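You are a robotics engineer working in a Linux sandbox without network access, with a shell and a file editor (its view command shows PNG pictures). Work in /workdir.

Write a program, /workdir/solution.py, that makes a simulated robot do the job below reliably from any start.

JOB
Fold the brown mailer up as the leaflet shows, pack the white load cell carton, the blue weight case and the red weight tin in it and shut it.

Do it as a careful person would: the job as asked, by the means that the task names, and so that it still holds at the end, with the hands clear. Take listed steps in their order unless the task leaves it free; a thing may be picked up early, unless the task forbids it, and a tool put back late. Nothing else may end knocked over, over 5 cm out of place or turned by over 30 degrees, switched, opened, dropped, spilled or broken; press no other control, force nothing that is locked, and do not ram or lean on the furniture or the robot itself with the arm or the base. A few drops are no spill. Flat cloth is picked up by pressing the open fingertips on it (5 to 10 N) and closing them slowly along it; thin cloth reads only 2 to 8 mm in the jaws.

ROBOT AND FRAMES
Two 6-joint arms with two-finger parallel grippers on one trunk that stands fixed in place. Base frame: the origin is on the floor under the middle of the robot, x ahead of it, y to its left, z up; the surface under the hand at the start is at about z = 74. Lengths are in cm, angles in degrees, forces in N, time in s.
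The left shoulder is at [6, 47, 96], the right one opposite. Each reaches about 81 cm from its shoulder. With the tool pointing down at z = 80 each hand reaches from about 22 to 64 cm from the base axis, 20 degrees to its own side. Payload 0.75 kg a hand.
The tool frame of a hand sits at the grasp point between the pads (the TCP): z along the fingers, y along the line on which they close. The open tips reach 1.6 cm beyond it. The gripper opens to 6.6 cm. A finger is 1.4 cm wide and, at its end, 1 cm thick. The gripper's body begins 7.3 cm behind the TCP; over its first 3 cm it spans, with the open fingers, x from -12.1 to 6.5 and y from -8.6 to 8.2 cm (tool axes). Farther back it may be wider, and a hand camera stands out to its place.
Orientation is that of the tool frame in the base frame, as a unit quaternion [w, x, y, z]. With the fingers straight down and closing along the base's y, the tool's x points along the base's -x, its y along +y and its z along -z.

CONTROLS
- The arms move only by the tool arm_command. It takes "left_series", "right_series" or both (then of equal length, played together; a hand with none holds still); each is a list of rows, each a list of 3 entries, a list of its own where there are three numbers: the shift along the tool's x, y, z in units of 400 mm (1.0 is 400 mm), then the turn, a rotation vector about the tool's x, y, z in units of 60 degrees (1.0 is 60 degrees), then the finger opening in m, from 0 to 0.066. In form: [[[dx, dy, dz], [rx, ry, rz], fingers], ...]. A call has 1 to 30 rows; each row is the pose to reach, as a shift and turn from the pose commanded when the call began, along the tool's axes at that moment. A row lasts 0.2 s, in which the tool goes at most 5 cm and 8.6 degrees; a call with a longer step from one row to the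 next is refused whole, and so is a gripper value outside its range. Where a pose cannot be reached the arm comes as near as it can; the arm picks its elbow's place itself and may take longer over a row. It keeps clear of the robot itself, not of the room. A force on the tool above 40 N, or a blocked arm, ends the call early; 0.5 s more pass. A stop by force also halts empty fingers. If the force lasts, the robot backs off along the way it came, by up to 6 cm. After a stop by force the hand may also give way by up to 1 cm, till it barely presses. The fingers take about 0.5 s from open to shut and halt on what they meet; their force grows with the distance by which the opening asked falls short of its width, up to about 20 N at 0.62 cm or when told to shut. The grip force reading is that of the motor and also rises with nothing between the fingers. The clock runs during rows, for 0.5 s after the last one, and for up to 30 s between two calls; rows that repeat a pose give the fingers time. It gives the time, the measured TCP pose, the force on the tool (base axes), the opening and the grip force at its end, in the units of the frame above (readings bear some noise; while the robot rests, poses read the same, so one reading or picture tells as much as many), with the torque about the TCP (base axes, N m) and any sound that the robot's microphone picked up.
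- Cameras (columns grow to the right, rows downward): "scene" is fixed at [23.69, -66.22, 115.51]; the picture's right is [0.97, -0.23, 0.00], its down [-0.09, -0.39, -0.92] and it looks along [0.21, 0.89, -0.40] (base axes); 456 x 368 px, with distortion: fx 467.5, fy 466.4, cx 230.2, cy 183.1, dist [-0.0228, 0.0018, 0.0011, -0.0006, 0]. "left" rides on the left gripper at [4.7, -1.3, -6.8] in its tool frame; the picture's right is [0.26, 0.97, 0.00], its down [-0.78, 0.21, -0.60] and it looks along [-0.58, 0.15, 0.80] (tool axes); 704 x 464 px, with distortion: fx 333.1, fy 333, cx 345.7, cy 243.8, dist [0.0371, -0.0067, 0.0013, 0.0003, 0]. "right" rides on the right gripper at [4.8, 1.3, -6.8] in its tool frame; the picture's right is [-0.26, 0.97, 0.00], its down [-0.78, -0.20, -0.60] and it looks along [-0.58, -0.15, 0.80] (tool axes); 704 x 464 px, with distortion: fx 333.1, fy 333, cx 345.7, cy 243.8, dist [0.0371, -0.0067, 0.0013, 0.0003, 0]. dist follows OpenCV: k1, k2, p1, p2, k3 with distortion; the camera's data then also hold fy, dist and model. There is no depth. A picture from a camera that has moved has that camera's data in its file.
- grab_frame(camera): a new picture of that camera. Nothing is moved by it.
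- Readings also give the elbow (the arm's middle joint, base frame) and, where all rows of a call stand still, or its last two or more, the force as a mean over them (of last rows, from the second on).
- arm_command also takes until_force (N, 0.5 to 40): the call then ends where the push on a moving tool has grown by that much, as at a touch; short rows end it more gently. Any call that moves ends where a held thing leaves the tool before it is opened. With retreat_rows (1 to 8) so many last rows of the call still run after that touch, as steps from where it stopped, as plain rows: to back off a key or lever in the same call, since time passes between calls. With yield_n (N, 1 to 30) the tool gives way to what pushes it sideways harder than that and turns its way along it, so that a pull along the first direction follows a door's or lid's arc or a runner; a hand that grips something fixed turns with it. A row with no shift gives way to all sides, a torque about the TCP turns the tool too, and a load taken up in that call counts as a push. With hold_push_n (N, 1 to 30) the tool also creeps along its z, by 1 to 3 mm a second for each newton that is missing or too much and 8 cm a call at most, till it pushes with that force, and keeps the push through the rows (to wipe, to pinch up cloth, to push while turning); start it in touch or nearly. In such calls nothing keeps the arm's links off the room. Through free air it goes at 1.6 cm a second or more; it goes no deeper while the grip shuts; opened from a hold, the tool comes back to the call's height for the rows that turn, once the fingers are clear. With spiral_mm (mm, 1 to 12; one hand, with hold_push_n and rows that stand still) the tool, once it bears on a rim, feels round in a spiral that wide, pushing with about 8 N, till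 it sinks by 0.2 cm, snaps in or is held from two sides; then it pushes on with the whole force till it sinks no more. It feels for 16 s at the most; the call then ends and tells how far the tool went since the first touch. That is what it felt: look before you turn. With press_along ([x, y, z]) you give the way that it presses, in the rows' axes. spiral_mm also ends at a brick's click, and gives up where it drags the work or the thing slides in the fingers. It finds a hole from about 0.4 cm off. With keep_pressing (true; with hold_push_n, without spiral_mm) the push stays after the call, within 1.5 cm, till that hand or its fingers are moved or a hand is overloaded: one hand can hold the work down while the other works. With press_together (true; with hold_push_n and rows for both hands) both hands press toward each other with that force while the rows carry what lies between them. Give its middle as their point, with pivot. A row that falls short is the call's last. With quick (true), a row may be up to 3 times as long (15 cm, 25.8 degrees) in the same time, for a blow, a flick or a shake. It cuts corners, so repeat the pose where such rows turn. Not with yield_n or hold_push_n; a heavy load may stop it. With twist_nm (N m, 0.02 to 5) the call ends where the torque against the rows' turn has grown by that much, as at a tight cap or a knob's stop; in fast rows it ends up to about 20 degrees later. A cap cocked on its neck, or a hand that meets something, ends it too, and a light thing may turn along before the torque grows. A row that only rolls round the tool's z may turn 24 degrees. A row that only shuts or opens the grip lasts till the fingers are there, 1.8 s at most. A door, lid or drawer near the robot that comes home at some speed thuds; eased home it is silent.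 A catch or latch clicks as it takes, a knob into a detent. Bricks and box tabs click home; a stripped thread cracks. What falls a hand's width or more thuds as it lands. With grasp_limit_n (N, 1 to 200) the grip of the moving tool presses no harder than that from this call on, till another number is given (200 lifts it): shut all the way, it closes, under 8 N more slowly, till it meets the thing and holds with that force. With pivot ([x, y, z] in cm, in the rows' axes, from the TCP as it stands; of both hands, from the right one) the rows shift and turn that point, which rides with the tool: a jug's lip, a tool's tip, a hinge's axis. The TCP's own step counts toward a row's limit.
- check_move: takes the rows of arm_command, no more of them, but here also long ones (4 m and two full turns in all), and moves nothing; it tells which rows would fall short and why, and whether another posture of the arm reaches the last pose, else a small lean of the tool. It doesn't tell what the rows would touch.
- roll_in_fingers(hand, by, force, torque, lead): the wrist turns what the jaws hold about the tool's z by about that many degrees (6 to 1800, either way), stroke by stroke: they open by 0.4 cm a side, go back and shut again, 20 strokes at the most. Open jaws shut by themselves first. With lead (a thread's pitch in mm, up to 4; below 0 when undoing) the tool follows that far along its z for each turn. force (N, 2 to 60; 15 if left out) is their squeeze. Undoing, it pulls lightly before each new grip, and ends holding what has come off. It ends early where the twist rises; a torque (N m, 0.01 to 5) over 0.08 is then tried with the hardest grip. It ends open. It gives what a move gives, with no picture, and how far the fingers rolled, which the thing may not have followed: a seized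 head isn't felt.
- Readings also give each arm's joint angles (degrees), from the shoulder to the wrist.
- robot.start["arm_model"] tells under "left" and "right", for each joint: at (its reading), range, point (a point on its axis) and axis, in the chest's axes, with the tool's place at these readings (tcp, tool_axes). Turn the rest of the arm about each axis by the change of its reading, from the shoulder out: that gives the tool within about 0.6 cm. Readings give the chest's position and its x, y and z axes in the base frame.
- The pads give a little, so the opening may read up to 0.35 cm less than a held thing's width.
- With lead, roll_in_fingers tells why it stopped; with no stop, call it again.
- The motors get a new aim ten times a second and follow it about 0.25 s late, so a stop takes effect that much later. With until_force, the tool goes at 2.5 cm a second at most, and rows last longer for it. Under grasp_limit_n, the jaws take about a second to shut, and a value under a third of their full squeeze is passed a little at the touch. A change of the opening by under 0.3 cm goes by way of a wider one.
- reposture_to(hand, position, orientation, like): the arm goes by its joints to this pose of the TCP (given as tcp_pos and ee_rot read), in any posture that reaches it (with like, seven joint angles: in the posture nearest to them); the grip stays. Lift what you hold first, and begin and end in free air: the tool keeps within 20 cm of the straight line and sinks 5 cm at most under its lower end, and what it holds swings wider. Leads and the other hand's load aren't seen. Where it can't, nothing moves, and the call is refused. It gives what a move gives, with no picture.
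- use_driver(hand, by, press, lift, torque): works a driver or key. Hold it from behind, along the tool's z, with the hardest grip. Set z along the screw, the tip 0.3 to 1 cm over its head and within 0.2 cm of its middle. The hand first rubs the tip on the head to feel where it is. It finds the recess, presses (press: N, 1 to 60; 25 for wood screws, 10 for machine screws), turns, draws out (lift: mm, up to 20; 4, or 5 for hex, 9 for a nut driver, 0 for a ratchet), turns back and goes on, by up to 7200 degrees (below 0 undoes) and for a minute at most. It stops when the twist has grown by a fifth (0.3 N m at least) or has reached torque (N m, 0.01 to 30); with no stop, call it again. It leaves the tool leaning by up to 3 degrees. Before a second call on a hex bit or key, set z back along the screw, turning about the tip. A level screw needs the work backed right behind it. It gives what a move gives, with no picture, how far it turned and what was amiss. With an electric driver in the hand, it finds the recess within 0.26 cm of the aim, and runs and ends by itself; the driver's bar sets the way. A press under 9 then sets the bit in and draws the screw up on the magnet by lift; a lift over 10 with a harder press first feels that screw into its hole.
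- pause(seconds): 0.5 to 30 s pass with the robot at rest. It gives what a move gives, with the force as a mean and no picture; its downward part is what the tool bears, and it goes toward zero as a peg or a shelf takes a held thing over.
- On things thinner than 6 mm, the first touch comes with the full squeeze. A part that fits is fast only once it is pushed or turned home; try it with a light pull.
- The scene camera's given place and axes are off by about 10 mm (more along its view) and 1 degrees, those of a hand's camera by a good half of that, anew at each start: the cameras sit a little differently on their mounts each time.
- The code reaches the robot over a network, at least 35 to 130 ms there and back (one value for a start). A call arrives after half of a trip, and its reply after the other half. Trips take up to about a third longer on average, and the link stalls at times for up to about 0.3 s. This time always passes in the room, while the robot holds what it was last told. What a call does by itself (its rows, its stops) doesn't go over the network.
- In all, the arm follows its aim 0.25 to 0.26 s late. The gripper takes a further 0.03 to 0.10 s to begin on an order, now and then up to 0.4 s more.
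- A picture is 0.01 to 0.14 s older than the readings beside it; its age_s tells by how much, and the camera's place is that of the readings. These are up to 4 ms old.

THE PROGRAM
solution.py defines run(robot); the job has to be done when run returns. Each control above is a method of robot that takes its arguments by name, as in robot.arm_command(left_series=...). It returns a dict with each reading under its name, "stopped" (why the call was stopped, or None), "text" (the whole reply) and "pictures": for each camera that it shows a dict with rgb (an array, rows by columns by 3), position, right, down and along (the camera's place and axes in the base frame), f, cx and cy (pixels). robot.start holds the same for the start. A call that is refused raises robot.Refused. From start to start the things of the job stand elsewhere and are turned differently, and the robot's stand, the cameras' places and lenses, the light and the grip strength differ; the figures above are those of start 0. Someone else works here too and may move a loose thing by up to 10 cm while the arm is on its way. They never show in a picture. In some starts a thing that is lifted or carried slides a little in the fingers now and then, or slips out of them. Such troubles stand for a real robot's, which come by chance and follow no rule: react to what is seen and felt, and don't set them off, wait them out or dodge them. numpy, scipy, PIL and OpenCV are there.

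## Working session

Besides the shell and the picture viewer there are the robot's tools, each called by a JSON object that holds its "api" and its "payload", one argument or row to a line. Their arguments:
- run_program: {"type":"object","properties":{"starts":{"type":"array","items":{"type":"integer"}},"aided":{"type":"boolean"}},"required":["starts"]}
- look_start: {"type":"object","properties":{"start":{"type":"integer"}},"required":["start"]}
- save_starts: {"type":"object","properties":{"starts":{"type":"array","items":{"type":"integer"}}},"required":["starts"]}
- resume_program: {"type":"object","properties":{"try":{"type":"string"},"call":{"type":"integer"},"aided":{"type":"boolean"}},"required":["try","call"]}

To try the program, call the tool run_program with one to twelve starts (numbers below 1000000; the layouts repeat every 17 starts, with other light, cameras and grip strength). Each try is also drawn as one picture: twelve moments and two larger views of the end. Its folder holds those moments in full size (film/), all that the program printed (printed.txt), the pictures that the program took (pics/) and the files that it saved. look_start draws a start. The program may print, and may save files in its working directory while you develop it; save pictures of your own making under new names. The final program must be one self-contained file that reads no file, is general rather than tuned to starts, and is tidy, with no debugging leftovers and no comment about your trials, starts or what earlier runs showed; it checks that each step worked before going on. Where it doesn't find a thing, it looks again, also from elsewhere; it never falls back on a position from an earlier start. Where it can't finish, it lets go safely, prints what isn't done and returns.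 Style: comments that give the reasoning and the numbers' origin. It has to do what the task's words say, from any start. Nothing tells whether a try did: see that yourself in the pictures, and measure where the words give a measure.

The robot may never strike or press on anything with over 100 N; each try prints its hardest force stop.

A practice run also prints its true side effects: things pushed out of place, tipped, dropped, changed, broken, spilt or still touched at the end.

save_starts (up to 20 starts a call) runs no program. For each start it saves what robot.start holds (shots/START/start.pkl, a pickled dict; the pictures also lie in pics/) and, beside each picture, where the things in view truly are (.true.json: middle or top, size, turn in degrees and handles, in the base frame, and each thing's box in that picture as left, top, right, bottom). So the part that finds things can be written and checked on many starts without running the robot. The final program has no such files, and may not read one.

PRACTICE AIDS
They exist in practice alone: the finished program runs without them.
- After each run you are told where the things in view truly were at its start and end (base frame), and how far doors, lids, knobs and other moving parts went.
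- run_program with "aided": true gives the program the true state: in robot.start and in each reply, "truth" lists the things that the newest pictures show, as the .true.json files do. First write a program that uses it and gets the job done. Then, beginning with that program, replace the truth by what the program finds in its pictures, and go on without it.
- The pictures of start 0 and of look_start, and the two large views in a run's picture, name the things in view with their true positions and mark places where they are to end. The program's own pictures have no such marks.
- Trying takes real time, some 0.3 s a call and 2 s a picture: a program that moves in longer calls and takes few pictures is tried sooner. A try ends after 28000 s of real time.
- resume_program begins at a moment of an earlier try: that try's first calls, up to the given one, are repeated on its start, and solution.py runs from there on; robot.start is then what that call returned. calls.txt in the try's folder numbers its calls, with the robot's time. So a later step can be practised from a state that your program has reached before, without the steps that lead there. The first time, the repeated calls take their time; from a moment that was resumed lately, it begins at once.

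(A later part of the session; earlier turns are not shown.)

```bash
cd /workdir; cat src/10_maths.py src/20_arm.py src/30_mailer.py
```

```text
"""Fold the brown mailer, pack the carton, the case and the tin in it, and shut it.

The program keeps a model of the mailer (its place and the angle of each crease) and fits it to the hand
cameras' pictures after every action. Each step is repeated until those pictures show that it worked.
Lengths are in cm, angles in degrees and forces in N. A pose is a 4 x 4 matrix, and a hand's pose is that
of its fingertips.
"""
import itertools
import math
from collections import namedtuple

import cv2
import numpy as np
from scipy import ndimage
from scipy.optimize import least_squares
from scipy.sparse.csgraph import dijkstra
from scipy.spatial import cKDTree
from scipy.spatial.distance import cdist
from scipy.spatial.transform import Rotation

HANDS = ('left', 'right')
SIDE = {'left': 1, 'right': -1}
OTHER = {'left': 'right', 'right': 'left'}
TABLE = 74.0
EX, EY, EZ = np.eye(3)


class Snag(Exception):
    """An action went otherwise than planned; the hands draw back and the step is tried again."""


class GiveUp(Exception):
    """The job cannot be finished."""


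# ---------------------------------------------------------------------------------------------- geometry

def vec(*values):
    return np.array(values, float)


def unit(v):
    return v / np.maximum(np.linalg.norm(v, axis=-1, keepdims=True), 1e-9)


def cos_sin(angle):
    return math.cos(math.radians(angle)), math.sin(math.radians(angle))


def turn(rotvec):
    """The rotation matrix of a rotation vector in degrees."""
    return cv2.Rodrigues(np.radians(np.asarray(rotvec, float)))[0]


def turn_of(R):
    return np.degrees(Rotation.from_matrix(R).as_rotvec())


def pose(p, R=np.eye(3)):
    T = np.eye(4)
    T[:3, :3], T[:3, 3] = R, p
    return T


def shift(x, y, z):
    return pose((x, y, z))


def flat_pose(x, y, heading):
    return pose((x, y, TABLE), turn(EZ * heading))


def heading_of(T):
    return math.degrees(math.atan2(T[1, 0], T[0, 0]))


def twist(v):
    """A small correction: three angles, then three lengths."""
    return pose(v[3:], turn(v[:3]))


def inv(T):
    return pose(-T[:3, :3].T @ T[:3, 3], T[:3, :3].T)


def apply(T, points):
    return np.asarray(points, float) @ T[:3, :3].T + T[:3, 3]


def blend(A, B, s):
    return pose(A[:3, 3] + (B[:3, 3] - A[:3, 3]) * s, A[:3, :3] @ turn(turn_of(A[:3, :3].T @ B[:3, :3]) * s))


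def gap(A, B):
    """The distance and the angle between two poses."""
    c = (np.trace(A[:3, :3].T @ B[:3, :3]) - 1) / 2
    return np.linalg.norm(A[:3, 3] - B[:3, 3]), math.degrees(math.acos(np.clip(c, -1, 1)))


def wrap(angle):
    return (angle + 180) % 360 - 180


def tool(yaw=0, lean=0, towards=0):
    """Fingers down and turned by yaw; then the hand leans so that its body goes towards that bearing."""
    c, s = cos_sin(towards)
    return turn(vec(-s, c, 0) * lean) @ turn(EZ * yaw) @ np.diag([-1.0, 1.0, -1.0])


def steps(start, end, count):
    """count even steps from start (left out) to end."""
    return np.linspace(np.asarray(start, float), np.asarray(end, float), count + 1)[1:]


# ---------------------------------------------------------------------------------------------- the arms

# Link lengths and the upper arm's 11.3 degree crank are those of arm_model; the tips are 1.6 past the TCP.
TIP = 1.6
UPPER_ARM, FOREARM, HAND_LENGTH, CRANK = 30.58, 30.0, 19.97 + TIP, 11.3
# The joints' ranges, narrowed where the elbow or the wrist comes straight and the posture could flip.
JOINT_LOW = vec(-175, -104, 20, -175, 10, -175)
JOINT_HIGH = vec(175, 70, 178, 175, 126, 175)
JOINT_STIFFNESS = vec(43, 265, 227, 10, 37, 10)  # N m per radian
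JOINT_SAG = vec(0, 0.16, 0.11, 0.5, 0.3, 0)  # degrees per N m of the arm's own weight
JOINT_PLAY = vec(0.09, 0.2, 0.42, 0.2, 0.2, 0.2)  # degrees that friction holds a joint back
# Where the cameras are said to ride on the hands, in the tips' frame; the true mounts are calibrated.
MOUNT = {'left': pose((4.74, -1.27, -8.36), turn((-31.14, -23.97, 72.4))),
         'right': pose((4.74, 1.27, -8.36), turn((-25.67, -33.35, 100.79)))}

Links = namedtuple('Links', 'origins axes tip')
Row = namedtuple('Row', 'pose grip load', defaults=(None,))


def links(hand, q):
    """The joints' origins and axes and the tips' pose, for one set of joint angles or a stack of them."""
    a = np.radians(np.moveaxis(np.asarray(q, float), -1, 0))[..., None]
    out = np.cos(a[0]) * EX + np.sin(a[0]) * EY
    up = np.broadcast_to(EZ, out.shape)
    across = np.cross(up, out)
    rise = math.radians(90 - CRANK) - a[1]
    slope = rise + math.radians(CRANK) - a[2]
    fore = out * np.cos(slope) + up * np.sin(slope)
    shoulder = np.broadcast_to(vec(6, 47 * SIDE[hand], 96), out.shape)
    elbow = shoulder + UPPER_ARM * (out * np.cos(rise) + up * np.sin(rise))
    wrist = elbow + FOREARM * fore
    pitch = across * np.cos(a[3]) + np.cross(fore, across) * np.sin(a[3])
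    z = fore * np.cos(a[4]) + np.cross(pitch, fore) * np.sin(a[4])
    y = pitch * np.cos(a[5]) + np.cross(z, pitch) * np.sin(a[5])
    tip = np.zeros(out.shape[:-1] + (4, 4))
    tip[..., :3, :] = np.stack([np.cross(y, z), y, z, wrist + HAND_LENGTH * z], -1)
    tip[..., 3, 3] = 1
    return Links(np.stack([shoulder, shoulder, elbow, wrist, wrist, wrist], -2),
                 np.stack([up, across, across, fore, pitch, z], -2), tip)


def solve(hand, T):
    """The joint angles, elbow up and wrist bent, for one pose or a stack of them."""
    def angle(a, b, axis):
        return np.arctan2((np.cross(a, b) * axis).sum(-1), (a * b).sum(-1))

    z = T[..., :3, 2]
    d = T[..., :3, 3] - HAND_LENGTH * z - vec(6, 47 * SIDE[hand], 96)
    reach = np.linalg.norm(d, axis=-1)
    out = unit(d * vec(1, 1, 0))
    rise = np.arcsin(d[..., 2] / reach) + np.arccos(
        np.clip((UPPER_ARM ** 2 + reach ** 2 - FOREARM ** 2) / (2 * UPPER_ARM * reach), -1, 1))
    fore = unit(d - UPPER_ARM * (out * np.cos(rise)[..., None] + EZ * np.sin(rise)[..., None]))
    slope = np.arctan2(fore[..., 2], (fore * out).sum(-1))
    pitch = unit(np.cross(fore, z))
    q = np.stack([np.arctan2(d[..., 1], d[..., 0]), -rise, rise - slope, angle(np.cross(EZ, out), pitch, fore),
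                  angle(fore, z, pitch), angle(pitch, T[..., :3, 1], z)], -1)
    return np.degrees(q) + vec(0, 90 - CRANK, CRANK, 0, 0, 0)


def joint_margin(q):
    return np.minimum(q - JOINT_LOW, JOINT_HIGH - q).min(-1)


def joint_torques(L, point, force):
    return (np.cross(point - L.origins, force) * L.axes).sum(-1) / 100


class Arm:
    """One arm: what has been learnt about its errors, and where it was last sent."""

    def __init__(self, hand, reading):
        self.hand = hand
        self.offset, self.base = np.zeros(6), np.eye(4)  # how far the readings lie from the truth
        self.mount = MOUNT[hand]
        self.way = np.zeros(6)  # the side from which friction holds each joint back, -1 to 1
        self.bias = np.zeros(6)  # the part of the joints' lag that the model misses
        self.command, self.q, self.grip = reading, solve(hand, reading), 6.6

    def joints(self, T):
        """The joint readings at which the tips truly are at T."""
        return solve(self.hand, inv(self.base) @ T) - self.offset

    def place(self, q):
        return self.base @ links(self.hand, q + self.offset).tip

    @property
    def aim(self):
        return self.place(self.q)

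    def lead(self, q, load=None):
        """The pose to command so that the soft joints come to rest at q while the tips exert load."""
        self.way = np.clip(self.way + (q - self.q) / 0.1, -1, 1)
        self.q = q
        L = links(self.hand, q)
        # The upper arm, the forearm and the hand weigh about 8 N each.
        centres = [(L.origins[1] + L.origins[2]) / 2, (L.origins[2] + L.origins[3]) / 2,
                   apply(L.tip, (-1.5, 0, 9.5 - HAND_LENGTH))]
        weight = sum(joint_torques(L, centre, -8 * EZ) * (np.arange(6) < carriers)
                     for centre, carriers in zip(centres, (2, 3, 6)))
        play = JOINT_PLAY + vec(0, 0.09, 0, 0, 0, 0) * abs(weight)
        ahead = play * self.way - JOINT_SAG * weight - self.bias
        if load is not None:
            torque = joint_torques(L, L.tip[:3, 3], load[:3])
            if len(load) == 6:
                torque = torque + L.axes @ load[3:] / 100
            ahead = ahead + np.degrees(torque / JOINT_STIFFNESS)
        return links(self.hand, q + ahead).tip


class Hands:
    """Moves the two hands through true poses in the base frame."""

    def __init__(self, robot):
        self.robot, self.reply, self.heard = robot, robot.start, ''
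        self.arm = {hand: Arm(hand, self.reading(hand)) for hand in HANDS}
        self.unsure = set(HANDS)  # hands whose commanded pose is known only roughly

    def reading(self, hand):
        w, x, y, z = self.reply[hand + '_ee_rot']
        return pose(self.reply[hand + '_tcp_pos'], Rotation.from_quat([x, y, z, w]).as_matrix()) @ shift(0, 0, TIP)

    def joints(self, hand):
        return solve(hand, self.reading(hand))

    def tip(self, hand):
        return self.arm[hand].place(self.joints(hand))

    def aim(self, hand):
        return self.arm[hand].aim

    def width(self, hand):
        return self.reply[hand + '_gripper_width']

    def call(self, control, **arguments):
        """Use one of the robot's controls, and note its readings and what the microphone heard."""
        try:
            self.reply = getattr(self.robot, control)(**arguments)
        except self.robot.Refused as refusal:
            self.unsure.update(HANDS)
            raise Snag(f'{control} was refused: {refusal}')
        self.heard += ' '.join(line for line in self.reply['text'].split('\n') if line.startswith('heard'))

    def wait(self, seconds):
        self.call('pause', seconds=seconds)

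    def anchor(self, hand):
        """Rows count from the commanded pose, which no reading gives; one absolute move makes it known."""
        arm = self.arm[hand]
        T = arm.lead(arm.q)
        x, y, z, w = Rotation.from_matrix(T[:3, :3]).as_quat()
        try:
            self.call('reposture_to', hand=hand, position=apply(T, (0, 0, -TIP)).tolist(), orientation=[w, x, y, z],
                      like=self.reply[hand + '_joint angles'])
        except Snag:
            return
        arm.command = T
        self.unsure.discard(hand)

    def encode(self, hand, rows):
        """Rows of true poses as rows of arm_command."""
        arm, back, encoded = self.arm[hand], shift(0, 0, -TIP), []
        origin = inv(arm.command @ back)
        for row in rows:
            T = arm.lead(arm.joints(row.pose), row.load)
            distance, angle = gap(arm.command @ back, T @ back)
            # A row may go 5 cm and 8.6 degrees; what is cut off here is made up in the next one.
            arm.command = blend(arm.command, T, 1 / max(1, distance / 4.7, angle / 8.4))
            arm.grip = float(np.clip(row.grip, 0, 6.6))
            step = origin @ arm.command @ back
            encoded.append([(step[:3, 3] / 40).tolist(), (turn_of(step[:3, :3]) / 60).tolist(),
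                            min(arm.grip / 100, 0.066)])
        return encoded

    def play(self, series, free=False):
        """Play rows for one hand or both. Returns False where something left the fingers on the way.

        In free air the joints' remaining lag is learnt at the end; in touch it would be the load's.
        """
        for hand, rows in series.items():
            if joint_margin(self.arm[hand].joints(np.array([row.pose for row in rows])))[1:].min(initial=0) < -4:
                raise Snag(f'the {hand} hand cannot reach that far')
        count = max(len(rows) for rows in series.values())
        for first in range(0, count, 30):
            span = range(first, min(count, first + 30))
            calls = {hand + '_series': self.encode(hand, [rows[min(k, len(rows) - 1)] for k in span])
                     for hand, rows in series.items()}
            self.call('arm_command', **calls)
            lines = self.reply['text'].split('\n')
            trouble = self.reply['stopped'] or next((line for line in lines if 'out of reach' in line), None)
            if trouble:
                # The command is now the pose measured at the stop, and the arm has since sagged below it.
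                for hand in series:
                    arm = self.arm[hand]
                    arm.q, arm.way = self.joints(hand), np.zeros(6)
                    arm.command = arm.lead(arm.q)
                    self.unsure.add(hand)
                if 'left the tool' in trouble:
                    return False
                raise Snag(trouble)
        if free:
            for hand in series:
                self.arm[hand].bias += 0.6 * np.clip(self.joints(hand) - self.arm[hand].q, -1.5, 1.5)
        return True

    def line(self, hand, poses, grip=None, pace=2.0, rest=0, load=None):
        """Rows straight through the poses at pace cm a row, and rest more rows at the last one."""
        grip = self.arm[hand].grip if grip is None else grip
        A, rows = self.aim(hand), []
        for B in poses:
            distance, angle = gap(A, B)
            count = max(1, math.ceil(max(distance / pace, angle / min(6.5, 5 * pace))))
            rows += [Row(blend(A, B, s), grip, load) for s in steps(0, 1, count)]
            A = B
        return rows + rows[-1:] * rest

    def move(self, hand, *poses, grip=None, pace=2.0, rest=0, load=None, free=False):
        return self.play({hand: self.line(hand, poses, grip, pace, rest, load)}, free)

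    def jaws(self, hand, grip):
        return self.move(hand, self.aim(hand), grip=grip, rest=3)


# ---------------------------------------------------------------------------------------------- the mailer

# The mailer's frame lies on the table under the middle of its floor, with X towards the lid and Y to the
# left. Panels are given as they lie in the flat blank; the sizes are the blank's own, measured in pictures.
CARD = 0.3
Panel = namedtuple('Panel', 'parent hinge axis outline')


def blank_panels():
    def mirrored(half):
        return half + [(x, -y) for x, y in half[::-1]]

    ear = [(5.9, 8.5), (5.9, 13.2), (6.3, 13.65), (9.6, 13.65), (11.0, 11.05), (11.15, 8.5)]
    table = {  # name: parent, a point on the crease, the way outward from it, outline
        'base': (None, (0, 0), (1, 0), mirrored([(-5.65, 8.82), (5.65, 8.82)])),
        'front': ('base', (-5.65, 0), (-1, 0), mirrored([(-5.65, 8.5), (-11.35, 8.5)])),
        'back': ('base', (5.65, 0), (1, 0), mirrored([(5.65, 8.5), (11.42, 8.5)])),
        'lid': ('back', (11.42, 0), (1, 0), mirrored([(11.42, 7.7), (22.35, 7.7)])),
        'tuck': ('lid', (22.35, 0), (1, 0),
                 mirrored([(22.35, 7.25), (25.3, 7.25), (26.2, 7.07), (26.93, 6.58), (27.42, 5.85), (27.6, 4.95)]))}
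    for hand in HANDS:
        for name, (parent, y, outline) in {
                'front ear': ('front', 8.5, [(-x, y) for x, y in ear]),
                'back ear': ('back', 8.5, ear),
                'outer': ('base', 8.82, [(-5.78, 8.82), (-5.78, 14.65), (5.78, 14.65), (5.78, 8.82)]),
                'top': (hand + ' outer', 14.65, [(-5.35, 14.65), (-5.35, 15.3), (5.35, 15.3), (5.35, 14.65)]),
                'inner': (hand + ' top', 15.3, [(-5.35, 15.3), (-5.05, 20.78), (5.05, 20.78), (5.35, 15.3)]),
                'wing': ('lid', 7.7, [(11.7, 7.7), (11.75, 8.35), (12.1, 9.1), (12.7, 10.05), (14.2, 11.3),
                                      (16.25, 12.55), (20.0, 12.55), (21.75, 7.7)])}.items():
            s = SIDE[hand]
            table[f'{hand} {name}'] = (parent, (0, s * y), (0, s), [(a, s * b) for a, b in outline])
    return {name: Panel(parent, vec(*hinge, CARD / 2), np.cross(vec(*outward, 0), EZ), np.array(outline, float))
            for name, (parent, hinge, outward, outline) in table.items()}


PANELS = blank_panels()
CREASES = list(PANELS)[1:]
BLANK_CENTRE = vec(5.3, 0, 0)  # of its area; no corner lies more than 23.2 from it


def frames(angles):
    """For each panel, the pose that takes its points from the flat blank to the mailer folded so."""
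    result = {'base': np.eye(4)}
    for name in CREASES:
        parent, hinge, axis, _ = PANELS[name]
        R = turn(axis * angles.get(name, 0))
        result[name] = result[parent] @ pose(hinge - R @ hinge, R)
    return result


def along_outline(outline, spacing):
    """Points round a polygon, and the direction of the edge at each."""
    points, directions = [], []
    for a, b in zip(outline, np.roll(outline, -1, 0)):
        count = max(1, round(np.linalg.norm(b - a) / spacing))
        points += [a + (b - a) * (k + 0.5) / count for k in range(count)]
        directions += [unit(b - a)] * count
    return np.array(points), np.array(directions)


def cover(outline, heights, spacing=0.8):
    """Points spread over a polygon at each of the heights."""
    grid = itertools.product(*[np.arange(low, high, spacing) for low, high in zip(outline.min(0), outline.max(0))])
    inside = [p for p in grid if cv2.pointPolygonTest(outline.astype(np.float32), p, False) > 0]
    points = np.vstack([outline, along_outline(outline, spacing)[0], *inside])
    return np.vstack([np.c_[points, np.full(len(points), z)] for z in heights])


PANEL_POINTS = {name: cover(panel.outline, [CARD / 2]) for name, panel in PANELS.items()}


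class Mailer:
    """Where the mailer is believed to be, and how far each crease is folded (inward counts up)."""

    def __init__(self, place):
        self.place = vec(*place)
        self.angles = dict.fromkeys(CREASES, 0.0)

    @property
    def state(self):
        return np.r_[self.place, list(self.angles.values())]

    @state.setter
    def state(self, values):
        self.place, self.angles = values[:3], dict(zip(CREASES, values[3:]))

    def guess(self, changes):
        return np.r_[self.place, list({**self.angles, **changes}.values())]

    @property
    def pose(self):
        return flat_pose(*self.place)

    def at(self, p, R=np.eye(3)):
        return self.pose @ pose(p, R)

    def frames(self, changes=None):
        """The panels' poses in the base frame, with some creases at other angles if wanted."""
        M = self.pose
        return {name: M @ F for name, F in frames({**self.angles, **(changes or {})}).items()}

    def points(self, changes=None):
        return np.vstack([apply(F, PANEL_POINTS[name]) for name, F in self.frames(changes).items()])
```

```bash
cd /workdir; cat src/40_space.py src/55_table.py
```

```text
# ---------------------------------------------------------------------------------------------- free space

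# Rows of x, y, z and radius in the tips' frame: balls that cover one finger (y from its pad), and the rest
# of the hand: the jaws' rail, the block that reaches to x = -11.7, the camera and the wrist.
FINGER_BALLS = np.array([(0, 0.45, -0.6, 0.75)] + [(s * x, y, z, r) for s in (1, -1) for x, y, z, r in (
    (0.5, 0.5, -1.8, 0.7), (0.9, 0.75, -3.2, 0.9), (1.2, 1.05, -4.8, 1.15), (1.5, 1.25, -6.8, 1.45))])
BODY_BALLS = np.array([(-9.2, 0, -12.9, 3.1), (-5.5, 0, -13.2, 2.3), (5.0, 0, -9.8, 2.5)]
                      + [(x, y, -10.3, 2.1) for x in (-1.2, 1.2) for y in (-6, -3, 0, 3, 6)]
                      + [(0, 0, z, 3.9) for z in (-14.5, -18, -21.6)])
FOREARM_RADIUS = 3.5
SELF_MARGIN = 2.0  # the robot itself refuses to come closer to its other arm or its stand
STAND_FRONT, STAND_TOP = 18.0, 83.0
FAR_LIMIT = 65.0  # the arms work short of the table's far side, where tall things such as the leaflet stand


def arm_balls(arm, q, grip, cargo=()):
    """The centres (postures, balls, 3) and radii of balls round the hand, its cargo and the forearm."""
    fingers = FINGER_BALLS + vec(0, grip / 2, 0, 0)
    balls = np.vstack([BODY_BALLS, fingers, fingers * vec(1, -1, 1, 1), *cargo])
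    L = links(arm.hand, np.atleast_2d(q) + arm.offset)
    hand = balls[:, :3] @ L.tip[:, :3, :3].transpose(0, 2, 1) + L.tip[:, None, :3, 3]
    wrist, elbow = L.origins[:, 3:4], L.origins[:, 2:3]
    forearm = wrist + (elbow - wrist) * steps(0, 1, 7)[:, None]
    return apply(arm.base, np.concatenate([hand, forearm], 1)), np.r_[balls[:, 3], [FOREARM_RADIUS] * 7]


class Space:
    """The room that one arm has among the obstacles' points and beside the other arm."""

    def __init__(self, arm, other, points, grip, cargo=()):
        self.arm, self.grip, self.cargo = arm, grip, cargo
        self.tree = cKDTree(np.vstack([points[points[:, 2] > TABLE + 0.45], (0, 0, 0)]))  # flat card counts as table
        centres, self.other_radii = arm_balls(other, other.q, other.grip)
        self.other_centres = centres[0]

    def clearance(self, q, touching=()):
        """The least clearance at each posture; three degrees from a joint's end count as one cm.

        touching names what the fingers are meant to meet: the 'table', 'things' or both.
        """
        centres, radii = arm_balls(self.arm, q, self.grip, self.cargo)
        x, z = centres[..., 0], centres[..., 2]
        rooms = {'things': self.tree.query(centres, distance_upper_bound=9)[0] - CARD / 2, 'table': z - TABLE - CARD}
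        for kind in touching:
            rooms[kind][:, len(BODY_BALLS):-7] = 9
        room = np.minimum(*rooms.values())
        other = cdist(centres.reshape(-1, 3), self.other_centres) - self.other_radii
        stand = np.hypot(np.maximum(x - STAND_FRONT, 0), np.maximum(z - STAND_TOP, 0))
        robot = np.minimum(other.min(1).reshape(x.shape), stand) - SELF_MARGIN
        room = np.minimum.reduce([room, robot, FAR_LIMIT + (z - TABLE) / 4 - x]) - radii
        # With the wrist sharply bent, the hand's block can meet its own forearm.
        own = np.linalg.norm(centres[:, :1] - centres[:, -7:], axis=-1).min(1) - radii[0] - FOREARM_RADIUS
        # Its base and upper arm are taken as an upright post of 9 cm radius at the shoulder.
        post = np.hypot(x - 6, centres[..., 1] - 47 * SIDE[self.arm.hand]) - 9 - SELF_MARGIN - radii
        return np.minimum.reduce([room.min(1), own, post[:, :-7].min(1), joint_margin(np.atleast_2d(q)) / 3])

    def stride(self, qa, qb, pace=3.5):
        """Postures from qa to qb by the joints, close enough to be rows."""
        tips = self.arm.place(np.vstack([qa, steps(qa, qb, 6)]))
        distance, angle = np.max([gap(A, B) for A, B in zip(tips, tips[1:])], 0) * 6
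        return steps(qa, qb, math.ceil(max(distance / pace, angle / 7.2, 0.1)))

    def route(self, goal, rng, margin=2.0):
        """Corners of a clear way to the goal: the shortest through raised and random postures, or None."""
        ends = [self.arm.q, goal]
        nodes = list(ends)
        for q in ends:
            T = self.arm.place(q)
            nodes += [self.arm.joints(shift(0, 0, up) @ T @ shift(0, 0, -back))
                      for up, back in ((4, 0), (9, 0), (16, 0), (0, 4), (4, 8))]
        for spread in (10, 20, 35):
            bases = np.array(nodes[:12])[rng.integers(12, size=(2, 150))]
            samples = bases[0] + (bases[1] - bases[0]) * rng.random((150, 1))
            samples += rng.normal(size=(150, 6)) * spread * vec(0.7, 0.7, 0.7, 1, 1, 1.3)
            nodes += list(samples[self.clearance(samples) > margin + 1][:30])
            # A leg may be as tight as its ends are: the way begins and ends close to the work.
            needs = np.minimum(self.clearance(np.array(nodes)) - 0.15, margin)
            cost = cdist(*[np.array(nodes) * vec(1, 1, 0.8, 0.4, 0.5, 0.4)] * 2) + 6
            cost *= 1 + (margin - np.minimum.outer(needs, needs)) / 2
            barred = np.flatnonzero(needs[2:] < 0.8) + 2
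            cost[barred], cost[:, barred] = 0, 0
            checked = set()
            for _ in range(120):
                after = dijkstra(cost, indices=1, return_predecessors=True)[1]
                if after[0] < 0:
                    break
                chain = [0]
                while chain[-1] != 1:
                    chain.append(after[chain[-1]])
                for a, b in set(zip(chain, chain[1:])) - checked:
                    leg = self.stride(nodes[a], nodes[b], 1.2)
                    done = np.linalg.norm(self.arm.place(leg)[:, :3, 3] - self.arm.place(
                        np.array([nodes[a], nodes[b]]))[:, None, :3, 3], axis=-1)
                    if (self.clearance(leg) < np.minimum((needs[[a, b], None] + done / 8).min(0), margin)).any():
                        cost[a, b] = cost[b, a] = 0
                        break
                    checked.add((a, b))
                else:
                    return [nodes[k] for k in chain]
        return None


# ---------------------------------------------------------------------------------------------- the table

ITEM_HEIGHT = 1.7
BEARINGS = np.array([cos_sin(angle) for angle in range(0, 360, 10)])
FINGER_CORNERS = np.array([(x * wide, y * thick, -back) for back, wide, thick in ((0, 0.7, 0.9), (2, 1.3, 1.0))
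                           for x in (-1, 1) for y in (-1, 1)])

Grip = namedtuple('Grip', 'pose width lean')  # the hand's pose in the item's frame


def support(R, normal):
    """How far from a plane with this normal the tips' frame lies when the shut fingers, turned by R, touch it."""
    return -(FINGER_CORNERS @ R.T @ normal).min()


class Item:
    """One of the things to pack, and where it was last seen: x, y and the heading of its length."""

    def __init__(self, name, colour, length, width, rounding, slot):
        self.name, self.colour, self.length, self.width, self.slot = name, colour, length, width, slot
        self.outline = np.sign(BEARINGS.round(3)) * (vec(length, width) / 2 - rounding) + BEARINGS * rounding
        self.headings = range(0, 360, 15 if length == width else 180)  # turns that make no difference
        self.place, self.level = None, 0.0  # level: how far above the table it stands

    def pose(self):
        return shift(0, 0, self.level) @ flat_pose(*self.place)

    def prism(self, low=0.0, high=ITEM_HEIGHT):
        return np.vstack([np.c_[self.outline, np.full(len(self.outline), z)] for z in (low, high)])

    def points(self):
        return apply(self.pose(), cover(cv2.convexHull(self.outline.astype(np.float32))[:, 0], (0.6, 1.5), 0.7))

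    def grips(self):
        """Ways to hold it through its middle. The hand leans about the closing line, so the pads stay flat."""
        spans = [(0, self.width)] + [(90, self.length)] * (self.width < self.length < 6)
        grips = []
        for (across, width), heading, lean in itertools.product(spans, self.headings, range(-36, 37, 6)):
            R = turn(EZ * (across + heading)) @ tool(0, lean, 180)
            depth = (ITEM_HEIGHT / 2 - support(R, EZ) - 0.2) / -R[2, 2]  # the tips stay 0.2 above the ground
            grips.append(Grip(pose(EZ * ITEM_HEIGHT / 2 + R[:, 2] * depth, R), width, abs(lean)))
        return grips

    def cargo(self, grip):
        """Balls that cover it, in the frame of the tips that hold it."""
        centres = apply(inv(grip.pose), np.c_[self.outline[::3] * 0.8, np.full(12, ITEM_HEIGHT / 2)])
        return [np.c_[centres, np.full(12, 1.0)]]

    def candidates(self, view):
        """The places of all blobs in the view that have this item's colour and size, each with its misfit."""
        mask = cv2.morphologyEx((getattr(view, self.colour) > 0.5).astype(np.uint8), cv2.MORPH_CLOSE, np.ones((3, 3)))
        prism = self.prism(self.level + 0.1, self.level + ITEM_HEIGHT)
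        for contour in cv2.findContours(mask, cv2.RETR_LIST, cv2.CHAIN_APPROX_SIMPLE)[0]:
            hull = cv2.convexHull(contour)
            footprint = view.ground(hull[:, 0], TABLE + self.level + ITEM_HEIGHT * 0.7)[:, :2].astype(np.float32)
            distance = np.linalg.norm(np.r_[footprint.mean(0), TABLE] - view.camera[:3, 3])
            if distance > 55 or not 0.55 < cv2.contourArea(footprint) / (self.length * self.width) < 2:
                continue
            # All three have a white top or label, which tape rolls and spacers lack.
            inside = cv2.fillConvexPoly(np.zeros_like(mask), hull, 1)
            if view.white[inside > 0].mean() < (0.75 if self.colour == 'white' else 0.12):
                continue
            if self.colour == 'white' and (view.red + view.blue)[cv2.dilate(inside, np.ones((7, 7))) > 0].mean() > 0.08:
                continue
            centre, sides, angle = cv2.minAreaRect(footprint)
            extents = (hull[:, 0] @ BEARINGS.T).max(0) + 0.5

            def misfits(place):
                reach = (view.project(apply(flat_pose(*place), prism)) @ BEARINGS.T).max(0)
                return (reach - extents) * distance / view.lens[0, 0]

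            fit = least_squares(misfits, (*centre, angle + 90 * (sides[0] < sides[1])), loss='soft_l1', f_scale=0.2,
                                x_scale=(1, 1, 15))
            yield math.sqrt((fit.fun ** 2).mean()), fit.x

    def locate(self, views):
        """Take the place that fits best; a true sighting fits to 0.3 cm. Returns whether there was one."""
        found = [pair for view in views for pair in self.candidates(view) if pair[0] < 0.3]
        if found:
            self.place = min(found, key=lambda pair: pair[0])[1]
        return bool(found)


class Table:
    """Whatever else stands on the table: a block of cells that count as solid until a camera sees through them."""

    LOW, HIGH, LEVELS = (20, -62), (66, 62), (0.5, 2.0, 3.5, 5.0, 6.5)

    def __init__(self):
        self.cells = np.stack(np.meshgrid(*map(np.arange, self.LOW, self.HIGH), indexing='ij'), -1)
        self.mat = np.zeros(self.cells.shape[:2], bool)
        self.solid = np.ones((len(self.LEVELS), *self.mat.shape), bool)

    def carve(self, view):
        """Free the cells through which the view shows the mat, as far as it is sharp enough for small parts."""
        clear = cv2.erode(cv2.dilate(view.mat, np.ones((3, 3))), np.ones((9, 9)))  # grain goes, small parts grow
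        near = np.linalg.norm(self.cells - view.camera[:2, 3], axis=-1) < 42
        self.mat |= view.level(view.mat, self.LOW, self.HIGH, 1) > 0.9
        for solid, z in zip(self.solid, self.LEVELS):
            solid &= ~near | (view.level(clear, self.LOW, self.HIGH, 1, TABLE + z) < 0.9)

    def vacate(self, points):
        """Free the cells under a thing that is kept track of by itself."""
        self.solid[:, cKDTree(points[:, :2]).query(self.cells)[0] < 2.5] = False

    @property
    def edge(self):
        """The x of the mat's near edge."""
        return self.LOW[0] + np.argmax(self.mat.sum(1) > 25)

    def points(self):
        standing = np.logical_and.accumulate(self.solid) & (self.cells[..., 0] > self.edge + 1)
        return np.vstack([np.c_[self.cells[solid], np.full(solid.sum(), TABLE + z)]
                          for solid, z in zip(standing, self.LEVELS)])
```

```bash
cd /workdir; cat src/60_worker.py src/70_carry.py
```

```text
# ---------------------------------------------------------------------------------------------- moving and looking

STAND_BY = {hand: pose((33, 45 * SIDE[hand], 102), tool(-15 * SIDE[hand])) for hand in HANDS}
Hold = namedtuple('Hold', 'hand pose force tip')


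class Worker(Hands):
    """Moves the hands about the table, and keeps track of what lies on it."""

    def __init__(self, robot):
        super().__init__(robot)
        self.rng = np.random.default_rng(0)
        self.table, self.mailer = Table(), None
        # Sizes as measured in pictures; the slots in the box leave room for the fingers and the lid's flaps.
        self.items = [Item('white load cell carton', 'white', 8.8, 3.4, 0.05, (0.4, 3.55, 0)),
                      Item('blue weight case', 'blue', 5.6, 4.4, 0.5, (2.6, -2.5, 90)),
                      Item('red weight tin', 'red', 4.4, 4.4, 2.2, (-2.3, -2.7, 0))]
        self.outcomes = [{}]  # what may have become of the creases since the last look, the likeliest first
        self.slack = dict.fromkeys(CREASES, 0.01)  # how far each crease may move while others are worked
        self.mounts, self.sightings, self.rests = {}, [], []
        self.held = None  # the hand that keeps the mailer from sliding

    def space(self, hand, grip=None, changes=None, cargo=(), without=None):
        points = [self.table.points()]
        points += [item.points() for item in self.items if item.place is not None and item is not without]
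        if self.mailer:
            points += [self.mailer.points(outcome) for outcome in ([changes] if changes else self.outcomes)]
        arm = self.arm[hand]
        return Space(arm, self.arm[OTHER[hand]], np.vstack(points), arm.grip if grip is None else grip, cargo)

    def fly(self, hand, T, grip=None, cargo=(), pace=3.5):
        """Go to T through free air; the jaws take their new opening on the way."""
        self.release(hand)
        if hand in self.unsure:
            self.anchor(hand)
        arm = self.arm[hand]
        grip = arm.grip if grip is None else grip
        space = self.space(hand, max(grip, arm.grip, self.width(hand)), cargo=cargo)
        corners = space.route(arm.joints(T), self.rng)
        if corners is None:
            raise Snag(f'the {hand} hand has no clear way')
        path = np.vstack([space.stride(a, b, pace) for a, b in zip(corners, corners[1:])])
        arm.bias *= 0.5
        return self.play({hand: [Row(P, grip) for P in arm.place(path)] + [Row(T, grip)]}, free=True)

    def stand_by(self, *hands):
        for hand in hands:
            if gap(self.aim(hand), STAND_BY[hand])[0] > 1:
                self.fly(hand, STAND_BY[hand])

    def rise(self, hand, height, pace=1.5):
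        return self.move(hand, shift(0, 0, height) @ self.aim(hand), pace=pace)

    def roomiest(self, hand, options, stages):
        """The option that leaves the hand's body most room; a stage is (an option's pose, grip, changed creases)."""
        room = np.min([self.space(hand, grip, changes).clearance(
            self.arm[hand].joints(np.array([pose_of(option) for option in options])), ('table', 'things'))
            for pose_of, grip, changes in stages], 0)
        return options[int(np.argmax(np.minimum(room, 2.5)))]

    def touch(self, hand, T, force):
        """Lower the fingertips on a level surface expected at T and press. Returns the pose at which they rest."""
        self.move(hand, shift(0, 0, 0.7) @ T, rest=1, free=True)
        for _ in range(3):
            # 3 N sink a free hand by a third of a cm or so; one that stays higher has met the surface.
            self.move(hand, T, pace=0.3, rest=1, load=-3 * EZ)
            above = self.tip(hand)[2, 3] - T[2, 3]
            T = shift(0, 0, above) @ T
            if above > 0.6:
                raise Snag(f'something lies under the {hand} hand')
            if above > -0.12:
                break
        # The last bit of the way has to lead down, or the joints' friction would be allowed for the wrong way.
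        self.arm[hand].q = self.arm[hand].joints(shift(0, 0, 0.2) @ T)
        self.move(hand, T, pace=0.1, rest=2, load=-force * EZ)
        return T

    def hold(self, hand, spot, R, force, *names):
        """Press the mailer on the table at that spot, and see how it lies now."""
        T = self.mailer.at((*spot, CARD + support(R, EZ)), R)
        if not (self.held and self.held.hand == hand and gap(self.held.pose, T)[0] < 2 > gap(self.held.pose, T)[1] / 5):
            self.release(*HANDS)
            if self.space(hand, 0).clearance(self.arm[hand].joints(shift(0, 0, 5) @ T))[0] < 2:
                self.stand_by(OTHER[hand])
            self.fly(hand, shift(0, 0, 5) @ T, 0)
            self.held = Hold(hand, self.touch(hand, T, force), force, self.tip(hand)[:3, 3])
            self.confirm(*names)

    def release(self, *hands):
        if self.held and self.held.hand in hands:
            hand, self.held = self.held.hand, None
            if self.width(hand) > 0.5:
                self.jaws(hand, 2.5)
            self.move(hand, self.aim(hand) @ shift(0, 0, -1.5), self.aim(hand) @ shift(0, 0, -7), pace=1.5)

    def picture(self, hand):
        view = View(self.robot.grab_frame(camera=hand)['pictures'][hand], self.arm[hand])
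        view.grip = self.width(hand)
        return view

    def viewpoints(self, hand, target, distances, tilt, count=600):
        """Postures with room round them from which the camera sees the target just above the fingertips."""
        arm = self.arm[hand]
        sight = unit(arm.mount[:3, :3] @ vec(0, -0.3, 1))
        aiming = turn(unit(np.cross(sight, EZ)) * math.degrees(math.acos(sight[2])))
        poses = []
        for yaw, lean, towards, distance in self.rng.uniform((-180, 0, -180, distances[0]),
                                                             (180, 1, 180, distances[1]), (count, 4)):
            R = tool(yaw, tilt * math.sqrt(lean), towards)
            poses.append(pose(target - distance * R[:, 2], R @ aiming) @ shift(*-arm.mount[:3, 3]))
        q = arm.joints(np.array(poses))
        q = q[self.space(hand, 6.6).clearance(q) > 2.5]
        return q[np.argsort(abs(q - arm.q).max(1))]

    def view_from(self, hand, q):
        self.fly(hand, self.arm[hand].place(q), 6.6)
        return self.picture(hand)

    def glance(self, spot, hands=HANDS, distances=(34, 42), tilt=25):
        """A view of that spot on the table, steeply from above if an arm can get there."""
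        for steepness in (tilt, tilt + 15, tilt + 30):
            for hand in sorted(hands, key=lambda hand: -SIDE[hand] * spot[1]):
                postures = self.viewpoints(hand, vec(*spot[:2], TABLE), distances, steepness)
                if len(postures):
                    return self.view_from(hand, postures[0])
        raise Snag('no camera gets a view of that spot')

    def best_view(self, hands, doubt, wanted):
        """The view that promises to bring the doubts about the mailer closest to what is wanted."""
        guess, choices = Mailer(self.mailer.place), []
        states = [self.mailer.guess(self.outcomes[0]) - doubt * k * (np.arange(len(doubt)) > 2) for k in (0, 1)]
        guess.state = states[0]
        centre = (guess.points().min(0) + guess.points().max(0)) / 2
        for hand in hands:
            arm, other = self.arm[hand], self.arm[OTHER[hand]]
            postures = self.viewpoints(hand, centre, (26, 38), 50)
            for q in postures[:90:3]:
                eye = Eye(self.lens, self.size, arm.place(q) @ arm.mount)
                hidden = sum(eye.shadow(centres[0], radii) for centres, radii in
                             (arm_balls(arm, q, 6.6), arm_balls(other, other.q, other.grip)))
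                cost = abs(q - arm.q).max() / 150
                for guess.state in states:
                    uv, _, by_state, by_camera = silhouette(eye, guess)
                    behind = eye.ground(uv)[:, 0]  # the card shows against the mat only
                    rows = np.c_[by_state, by_camera][(sample(hidden, uv) == 0) & (behind > self.table.edge)
                                                      & (behind < FAR_LIMIT)]
                    cost += np.log1p((doubts(rows.T @ rows / 3 ** 2, doubt) / wanted) ** 2).sum() / 2
                choices.append((cost, hand, q))
        if not choices:
            raise Snag('no camera gets a view of the mailer')
        return self.view_from(*min(choices, key=lambda choice: choice[0])[1:])

    def look(self, *names):
        """Find where the mailer lies and which outcome came about; the named creases are wanted to 4 degrees."""
        mailer, views = self.mailer, []
        hands = [OTHER[self.held.hand]] if self.held else HANDS
        moved = {name for outcome in self.outcomes for name in outcome}
        self.slack.update(dict.fromkeys(moved, 4.0))
        spread = np.r_[1.0, 1.0, 3.0, [12.0 if name in moved else self.slack[name] for name in CREASES]]
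        wanted = np.r_[0.2, 0.2, 0.8, [4.0 if name in names else 14.0 for name in CREASES]]
        guesses, doubt = [mailer.guess(outcome) for outcome in self.outcomes], spread
        for _ in range(4):
            views.append(self.best_view(hands, doubt, wanted))
            doubt, share = recognise(mailer, views, guesses, spread)
            if share < 0.66:  # someone has moved it, or a flap is not where it was
                mailer.state = guesses[0]
                regain(mailer, views)
                spread = np.r_[1.5, 1.5, 5.0, np.maximum(spread[3:], np.where(spread[3:] > 1, 12, 2))]
                doubt, share = recognise(mailer, views, [np.r_[mailer.place, g[3:]] for g in guesses], spread)
            if share < 0.66:
                doubt = spread
            elif (doubt <= wanted).all():
                break
        if share < 0.5:
            mailer.state = guesses[0]
            raise Snag('the mailer cannot be made out')
        self.outcomes = [{}]
        return views

    def confirm(self, *names):
        """Look once more just before acting: someone may have moved the mailer while the arms were on their way."""
        before = self.mailer.pose
        self.look(*names)
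        distance, angle = gap(before, self.mailer.pose)
        if distance > 1.5 or angle > 6:
            raise Snag('the mailer has moved')

    def sight(self, view):
        """Note where the camera stood relative to the flat blank, whose outline serves as a calibration target."""
        camera, blank = self.arm[view.hand].place(view.q) @ self.arm[view.hand].mount, Mailer(self.mailer.place)
        for searched in (False, True):
            view.camera = camera
            if searched:
                blank.place = vec(*find_blank(view)[0])
            information, share = fit_outline(blank, [view], blank.state, np.full(len(blank.state), 1e-3),
                                             vec(4, 4, 4, 2, 2, 2), (30, 20, 12, 8, 5, 3, 3))
            if share > 0.6:
                # Once an arm is roughly calibrated, a blank that shows far from its place has been moved.
                seen = camera @ inv(view.camera) @ blank.pose
                if gap(seen, self.mailer.pose)[0] > 2 and sum(s.hand == view.hand for s in self.sightings) > 2:
                    self.rests.append(vec(*seen[:2, 3], heading_of(seen)))
                floor = np.diag(vec(0.1, 0.1, 0.1, 0.05, 0.05, 0.05) ** 2)
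                root = np.linalg.cholesky(np.linalg.inv(np.linalg.inv(information[-6:, -6:] + 0.05 * np.eye(6)) + floor)).T
                self.sightings.append(Sighting(view.hand, view.q, inv(blank.pose) @ view.camera, root, len(self.rests) - 1))
                return

    def gauge(self, count):
        """Calibrate both arms from count views each of the flat blank, from postures as unlike as may be."""
        self.rests.append(self.mailer.place)
        views = []
        for hand in HANDS:
            self.stand_by(OTHER[hand])
            wanted = len(self.sightings) + count
            for _ in range(2 * count):
                postures = self.viewpoints(hand, apply(self.mailer.pose, BLANK_CENTRE), (27, 38), 50)
                if len(self.sightings) == wanted or not len(postures):
                    break
                earlier = [seen.q for seen in self.sightings + views if seen.hand == hand] or [self.arm[hand].q]
                novelty = cdist(postures, earlier, 'seuclidean', V=vec(1, 1, 1, 4, 2, 12)).min(1)
                travel = abs(postures - self.arm[hand].q).max(1)
                views.append(self.view_from(hand, postures[(novelty - travel / 4).argmax()]))
                self.sight(views[-1])
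                self.recalibrate()
        return views

    def recalibrate(self):
        while self.sightings:
            misfits, rests = calibrate(self.arm, self.mounts, self.sightings, self.rests)
            if misfits.max() < 7:  # true sightings miss by 1 to 3 standard deviations
                self.rests, self.mailer.place = rests, rests[-1]
                return
            del self.sightings[misfits.argmax()]

    def survey(self):
        """Find the blank, calibrate the arms on it, and map the table."""
        spots = {'left': [(42, 22), (46, 45)], 'right': [(45, -12), (44, -38), (54, -28)]}
        views = []
        for hand in HANDS:
            self.stand_by(OTHER[hand])
            views += [self.glance(spot, [hand]) for spot in spots[hand]]
        self.lens, self.size = views[0].lens, views[0].size
        for hand in HANDS:
            self.mounts[hand] = fit_mount([view for view in views if view.hand == hand])
            self.arm[hand].mount = MOUNT[hand] @ twist(self.mounts[hand][0])
        for view in views:
            place, score = find_blank(view)
            if score > 0.3:
                break
        else:
            raise Snag('no flat blank in sight')
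        self.mailer = Mailer(place)
        views += self.gauge(6)
        for view in views:
            view.camera = self.arm[view.hand].place(view.q) @ self.arm[view.hand].mount
            self.table.carve(view)
        for thing in [item for item in self.items if item.locate(views)] + [self.mailer]:
            self.table.vacate(thing.points())


# ---------------------------------------------------------------------------------------------- carrying

class Carrier(Worker):
    """Picks the items up and puts them down."""

    def find(self, item):
        """Look where it was last seen, then round about (it may have been moved 10 cm), then all over the table."""
        spots = [(x, y) for y in (-12, 12, -34, 36) for x in (38, 52)]
        if item.place is not None:
            spots = [item.place[:2] + step for step in ((0, 0), (-6, -9), (6, 9))] + spots
        for spot in spots:
            view = self.glance(spot, distances=(28, 40))
            if self.spot(item, view):
                return
        item.place = None
        raise Snag(f'the {item.name} is nowhere to be seen')

    def spot(self, item, view):
        """Locate the item in one view, on the table or on the floor of the box."""
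        item.level = 0.0
        if not item.locate([view]):
            return False
        if self.packed(item):
            item.level = CARD
            item.locate([view])
        self.table.vacate(item.points())
        return True

    def packed(self, item):
        """Whether it lies between the walls, clear of where the tuck flap and the wings will come down."""
        if item.place is None:
            return False
        return (abs(apply(inv(self.mailer.pose), item.points())[:, :2]) < (5.35, 7.5)).all()

    def plan_carry(self, item, targets, costs, most_lean=36):
        """The hand, grip and target (a pose of the item) that leave most room at least cost, or None."""
        plans = []
        for hand in HANDS:
            def room(poses, grip, touching):
                stack = np.array(poses)
                q = self.arm[hand].joints(np.vstack([stack, shift(0, 0, 3.5) @ stack, shift(0, 0, 7) @ stack]))
                return self.space(hand, grip, without=item).clearance(q, touching).reshape(3, -1).min(0)

            grips = [grip for grip in item.grips() if grip.lean <= most_lean]
            at_pick = room([item.pose() @ grip.pose for grip in grips], self.opening(item), ['table'])
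            merit = np.minimum(at_pick, 1.5) - [grip.lean / 50 + grip.width / 4 for grip in grips]
            for k in [k for k in np.argsort(-merit) if at_pick[k] > -0.1][:16]:
                at_put = room([target @ grips[k].pose for target in targets], grips[k].width + 0.6, ['table'])
                turning = abs(self.arm[hand].joints(targets @ grips[k].pose)
                              - self.arm[hand].joints(item.pose() @ grips[k].pose))[:, 5]
                total = np.where(at_put > -0.15, merit[k] + np.minimum(at_put, 1.5) - costs - turning / 400, -np.inf)
                plans.append((total.max(), hand, grips[k], targets[total.argmax()]))
        best = max(plans, key=lambda plan: plan[0], default=(-np.inf,))
        return best[1:] if best[0] > -np.inf else None

    def opening(self, item):
        return min(6.6, item.length + 2.2, item.width + 2.4)

    def holds(self, hand, grip):
        return grip.width - 0.7 < self.width(hand) < grip.width + 0.4  # the pads give by up to 0.35

    def pick(self, hand, item, grip):
        """Look closely from above, where the arm's errors are the same as at the grip, and take the item."""
        expected, T = item.pose(), item.pose() @ grip.pose
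        perches = [shift(0, 0, up) @ T @ shift(back, 0, 0) for up in (8, 11, 14) for back in (3, 1, 0)]
        room = self.space(hand, 6.6).clearance(self.arm[hand].joints(np.array(perches)))
        self.fly(hand, perches[np.minimum(room, 1.5).argmax()], 6.6)
        if not self.spot(item, self.picture(hand)):
            self.find(item)
        item.place[2] = min((item.place[2] + turn for turn in item.headings) if len(item.headings) == 2 else
                            [heading_of(expected)], key=lambda heading: abs(wrap(heading - heading_of(expected))))
        if gap(expected, item.pose())[0] > 1.2 or gap(expected, item.pose())[1] > 10:
            raise Snag(f'the {item.name} has moved')
        T = item.pose() @ grip.pose
        if gap(self.aim(hand), T)[0] > 16:
            self.fly(hand, shift(0, 0, 8) @ T)
        self.move(hand, shift(0, 0, 7) @ T, shift(0, 0, 2.3) @ T, grip=self.opening(item), rest=1, free=True)
        self.move(hand, T, pace=0.8, rest=1)
        self.jaws(hand, 0)
        if not self.holds(hand, grip):
            self.jaws(hand, self.opening(item))
            raise Snag(f'the fingers missed the {item.name}')

    def carry(self, item, hand, grip, target):
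        self.pick(hand, item, grip)
        T, source, item.place = target @ grip.pose, item.place, None
        try:
            kept = (self.rise(hand, 8 if item.level else 3, 1.2) and self.holds(hand, grip)
                    and self.fly(hand, shift(0, 0, 7.5 if target[2, 3] > TABLE else 3) @ T, 0, item.cargo(grip), 2.5)
                    and self.holds(hand, grip) and self.move(hand, shift(0, 0, 0.6) @ T, pace=1.2, rest=1, free=True)
                    and self.move(hand, T, pace=0.3, rest=1))
        finally:
            under = self.tip(hand) @ inv(grip.pose)
            item.place, item.level = vec(*under[:2, 3], heading_of(under)), target[2, 3] - TABLE
        self.jaws(hand, grip.width + 0.6)
        self.rise(hand, 8 if item.level else 5)
        if not kept:
            print(f'The {item.name} slipped out of the fingers; looking for it.')

    def park(self, item, reserved):
        """Put the item down where it is clear of the reserved points, of everything else, and easy to pick up."""
        self.stand_by(*HANDS)
        others = [other.points() for other in self.items if other is not item and other.place is not None]
        taken = cKDTree(np.vstack([self.table.points(), *others])[:, :2])
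        barred = cKDTree(reserved[:, :2])
        spots = np.array(list(itertools.product(np.arange(self.table.edge + 4, 60, 1.5), np.arange(-44, 45, 1.5))))
        spots = spots[(np.hypot(spots[:, 0] - 6, abs(spots[:, 1]) - 47) < 57) & (taken.query(spots)[0] > item.width / 2)
                      & (barred.query(spots)[0] > item.width / 2)]
        targets = np.array([flat_pose(*spot, heading) for spot in spots for heading in range(0, 360, 30)])
        rims = (item.prism()[:36] @ targets[:, :3, :3].transpose(0, 2, 1) + targets[:, None, :3, 3])[..., :2]
        room = np.minimum(taken.query(rims)[0].min(1) - 0.7, barred.query(rims)[0].min(1) - 1.5)
        costs = np.linalg.norm(targets[:, :2, 3] - item.place[:2], axis=1) / 25 - np.minimum(room, 2)
        order = [k for k in np.argsort(costs) if room[k] > 0 and rims[k, :, 0].min() > self.table.edge + 1]
        order = order[:100] + order[100::max(1, len(order) // 200)]
        plan = order and self.plan_carry(item, targets[order], costs[order])
        if not plan:
            raise Snag(f'there is no way to move the {item.name} aside')
        self.carry(item, *plan)

    def pack(self, item):
        """Put it in its slot, or as near to it as the others allow. Far things are first brought nearer."""
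        self.stand_by(*HANDS)
        x, y, heading = item.slot
        others = [other.points() for other in self.items if other is not item and self.packed(other)]
        taken = cKDTree(np.vstack([(0, 0, 0), *others])[:, :2])
        targets, costs = [], []
        for dx, dy in itertools.product((0, -0.3, 0.3, -0.7, 0.7), (0, -0.3, 0.3, -0.7, 0.7)):
            T = self.mailer.at((x + dx, y + dy, CARD), turn(EZ * heading))
            rim = apply(T, item.prism())
            room = min(taken.query(rim[:, :2])[0].min(), *(vec(5.2, 7.3) - abs(apply(inv(self.mailer.pose), rim)[:, :2]).max(0)))
            if room > 0.1:
                targets += [T @ pose((0, 0, 0), turn(EZ * spin)) for spin in item.headings]
                costs += [math.hypot(dx, dy) - 3 * min(room, 0.5)] * len(item.headings)
        if not targets:
            raise Snag(f'there is no room in the box for the {item.name}')
        plan = self.plan_carry(item, np.array(targets), np.array(costs), 24)
        if plan:
            self.carry(item, *plan)
        else:
            self.park(item, np.vstack([self.mailer.points(), apply(self.mailer.pose, cover(BEARINGS * 14, [0]))]))
```

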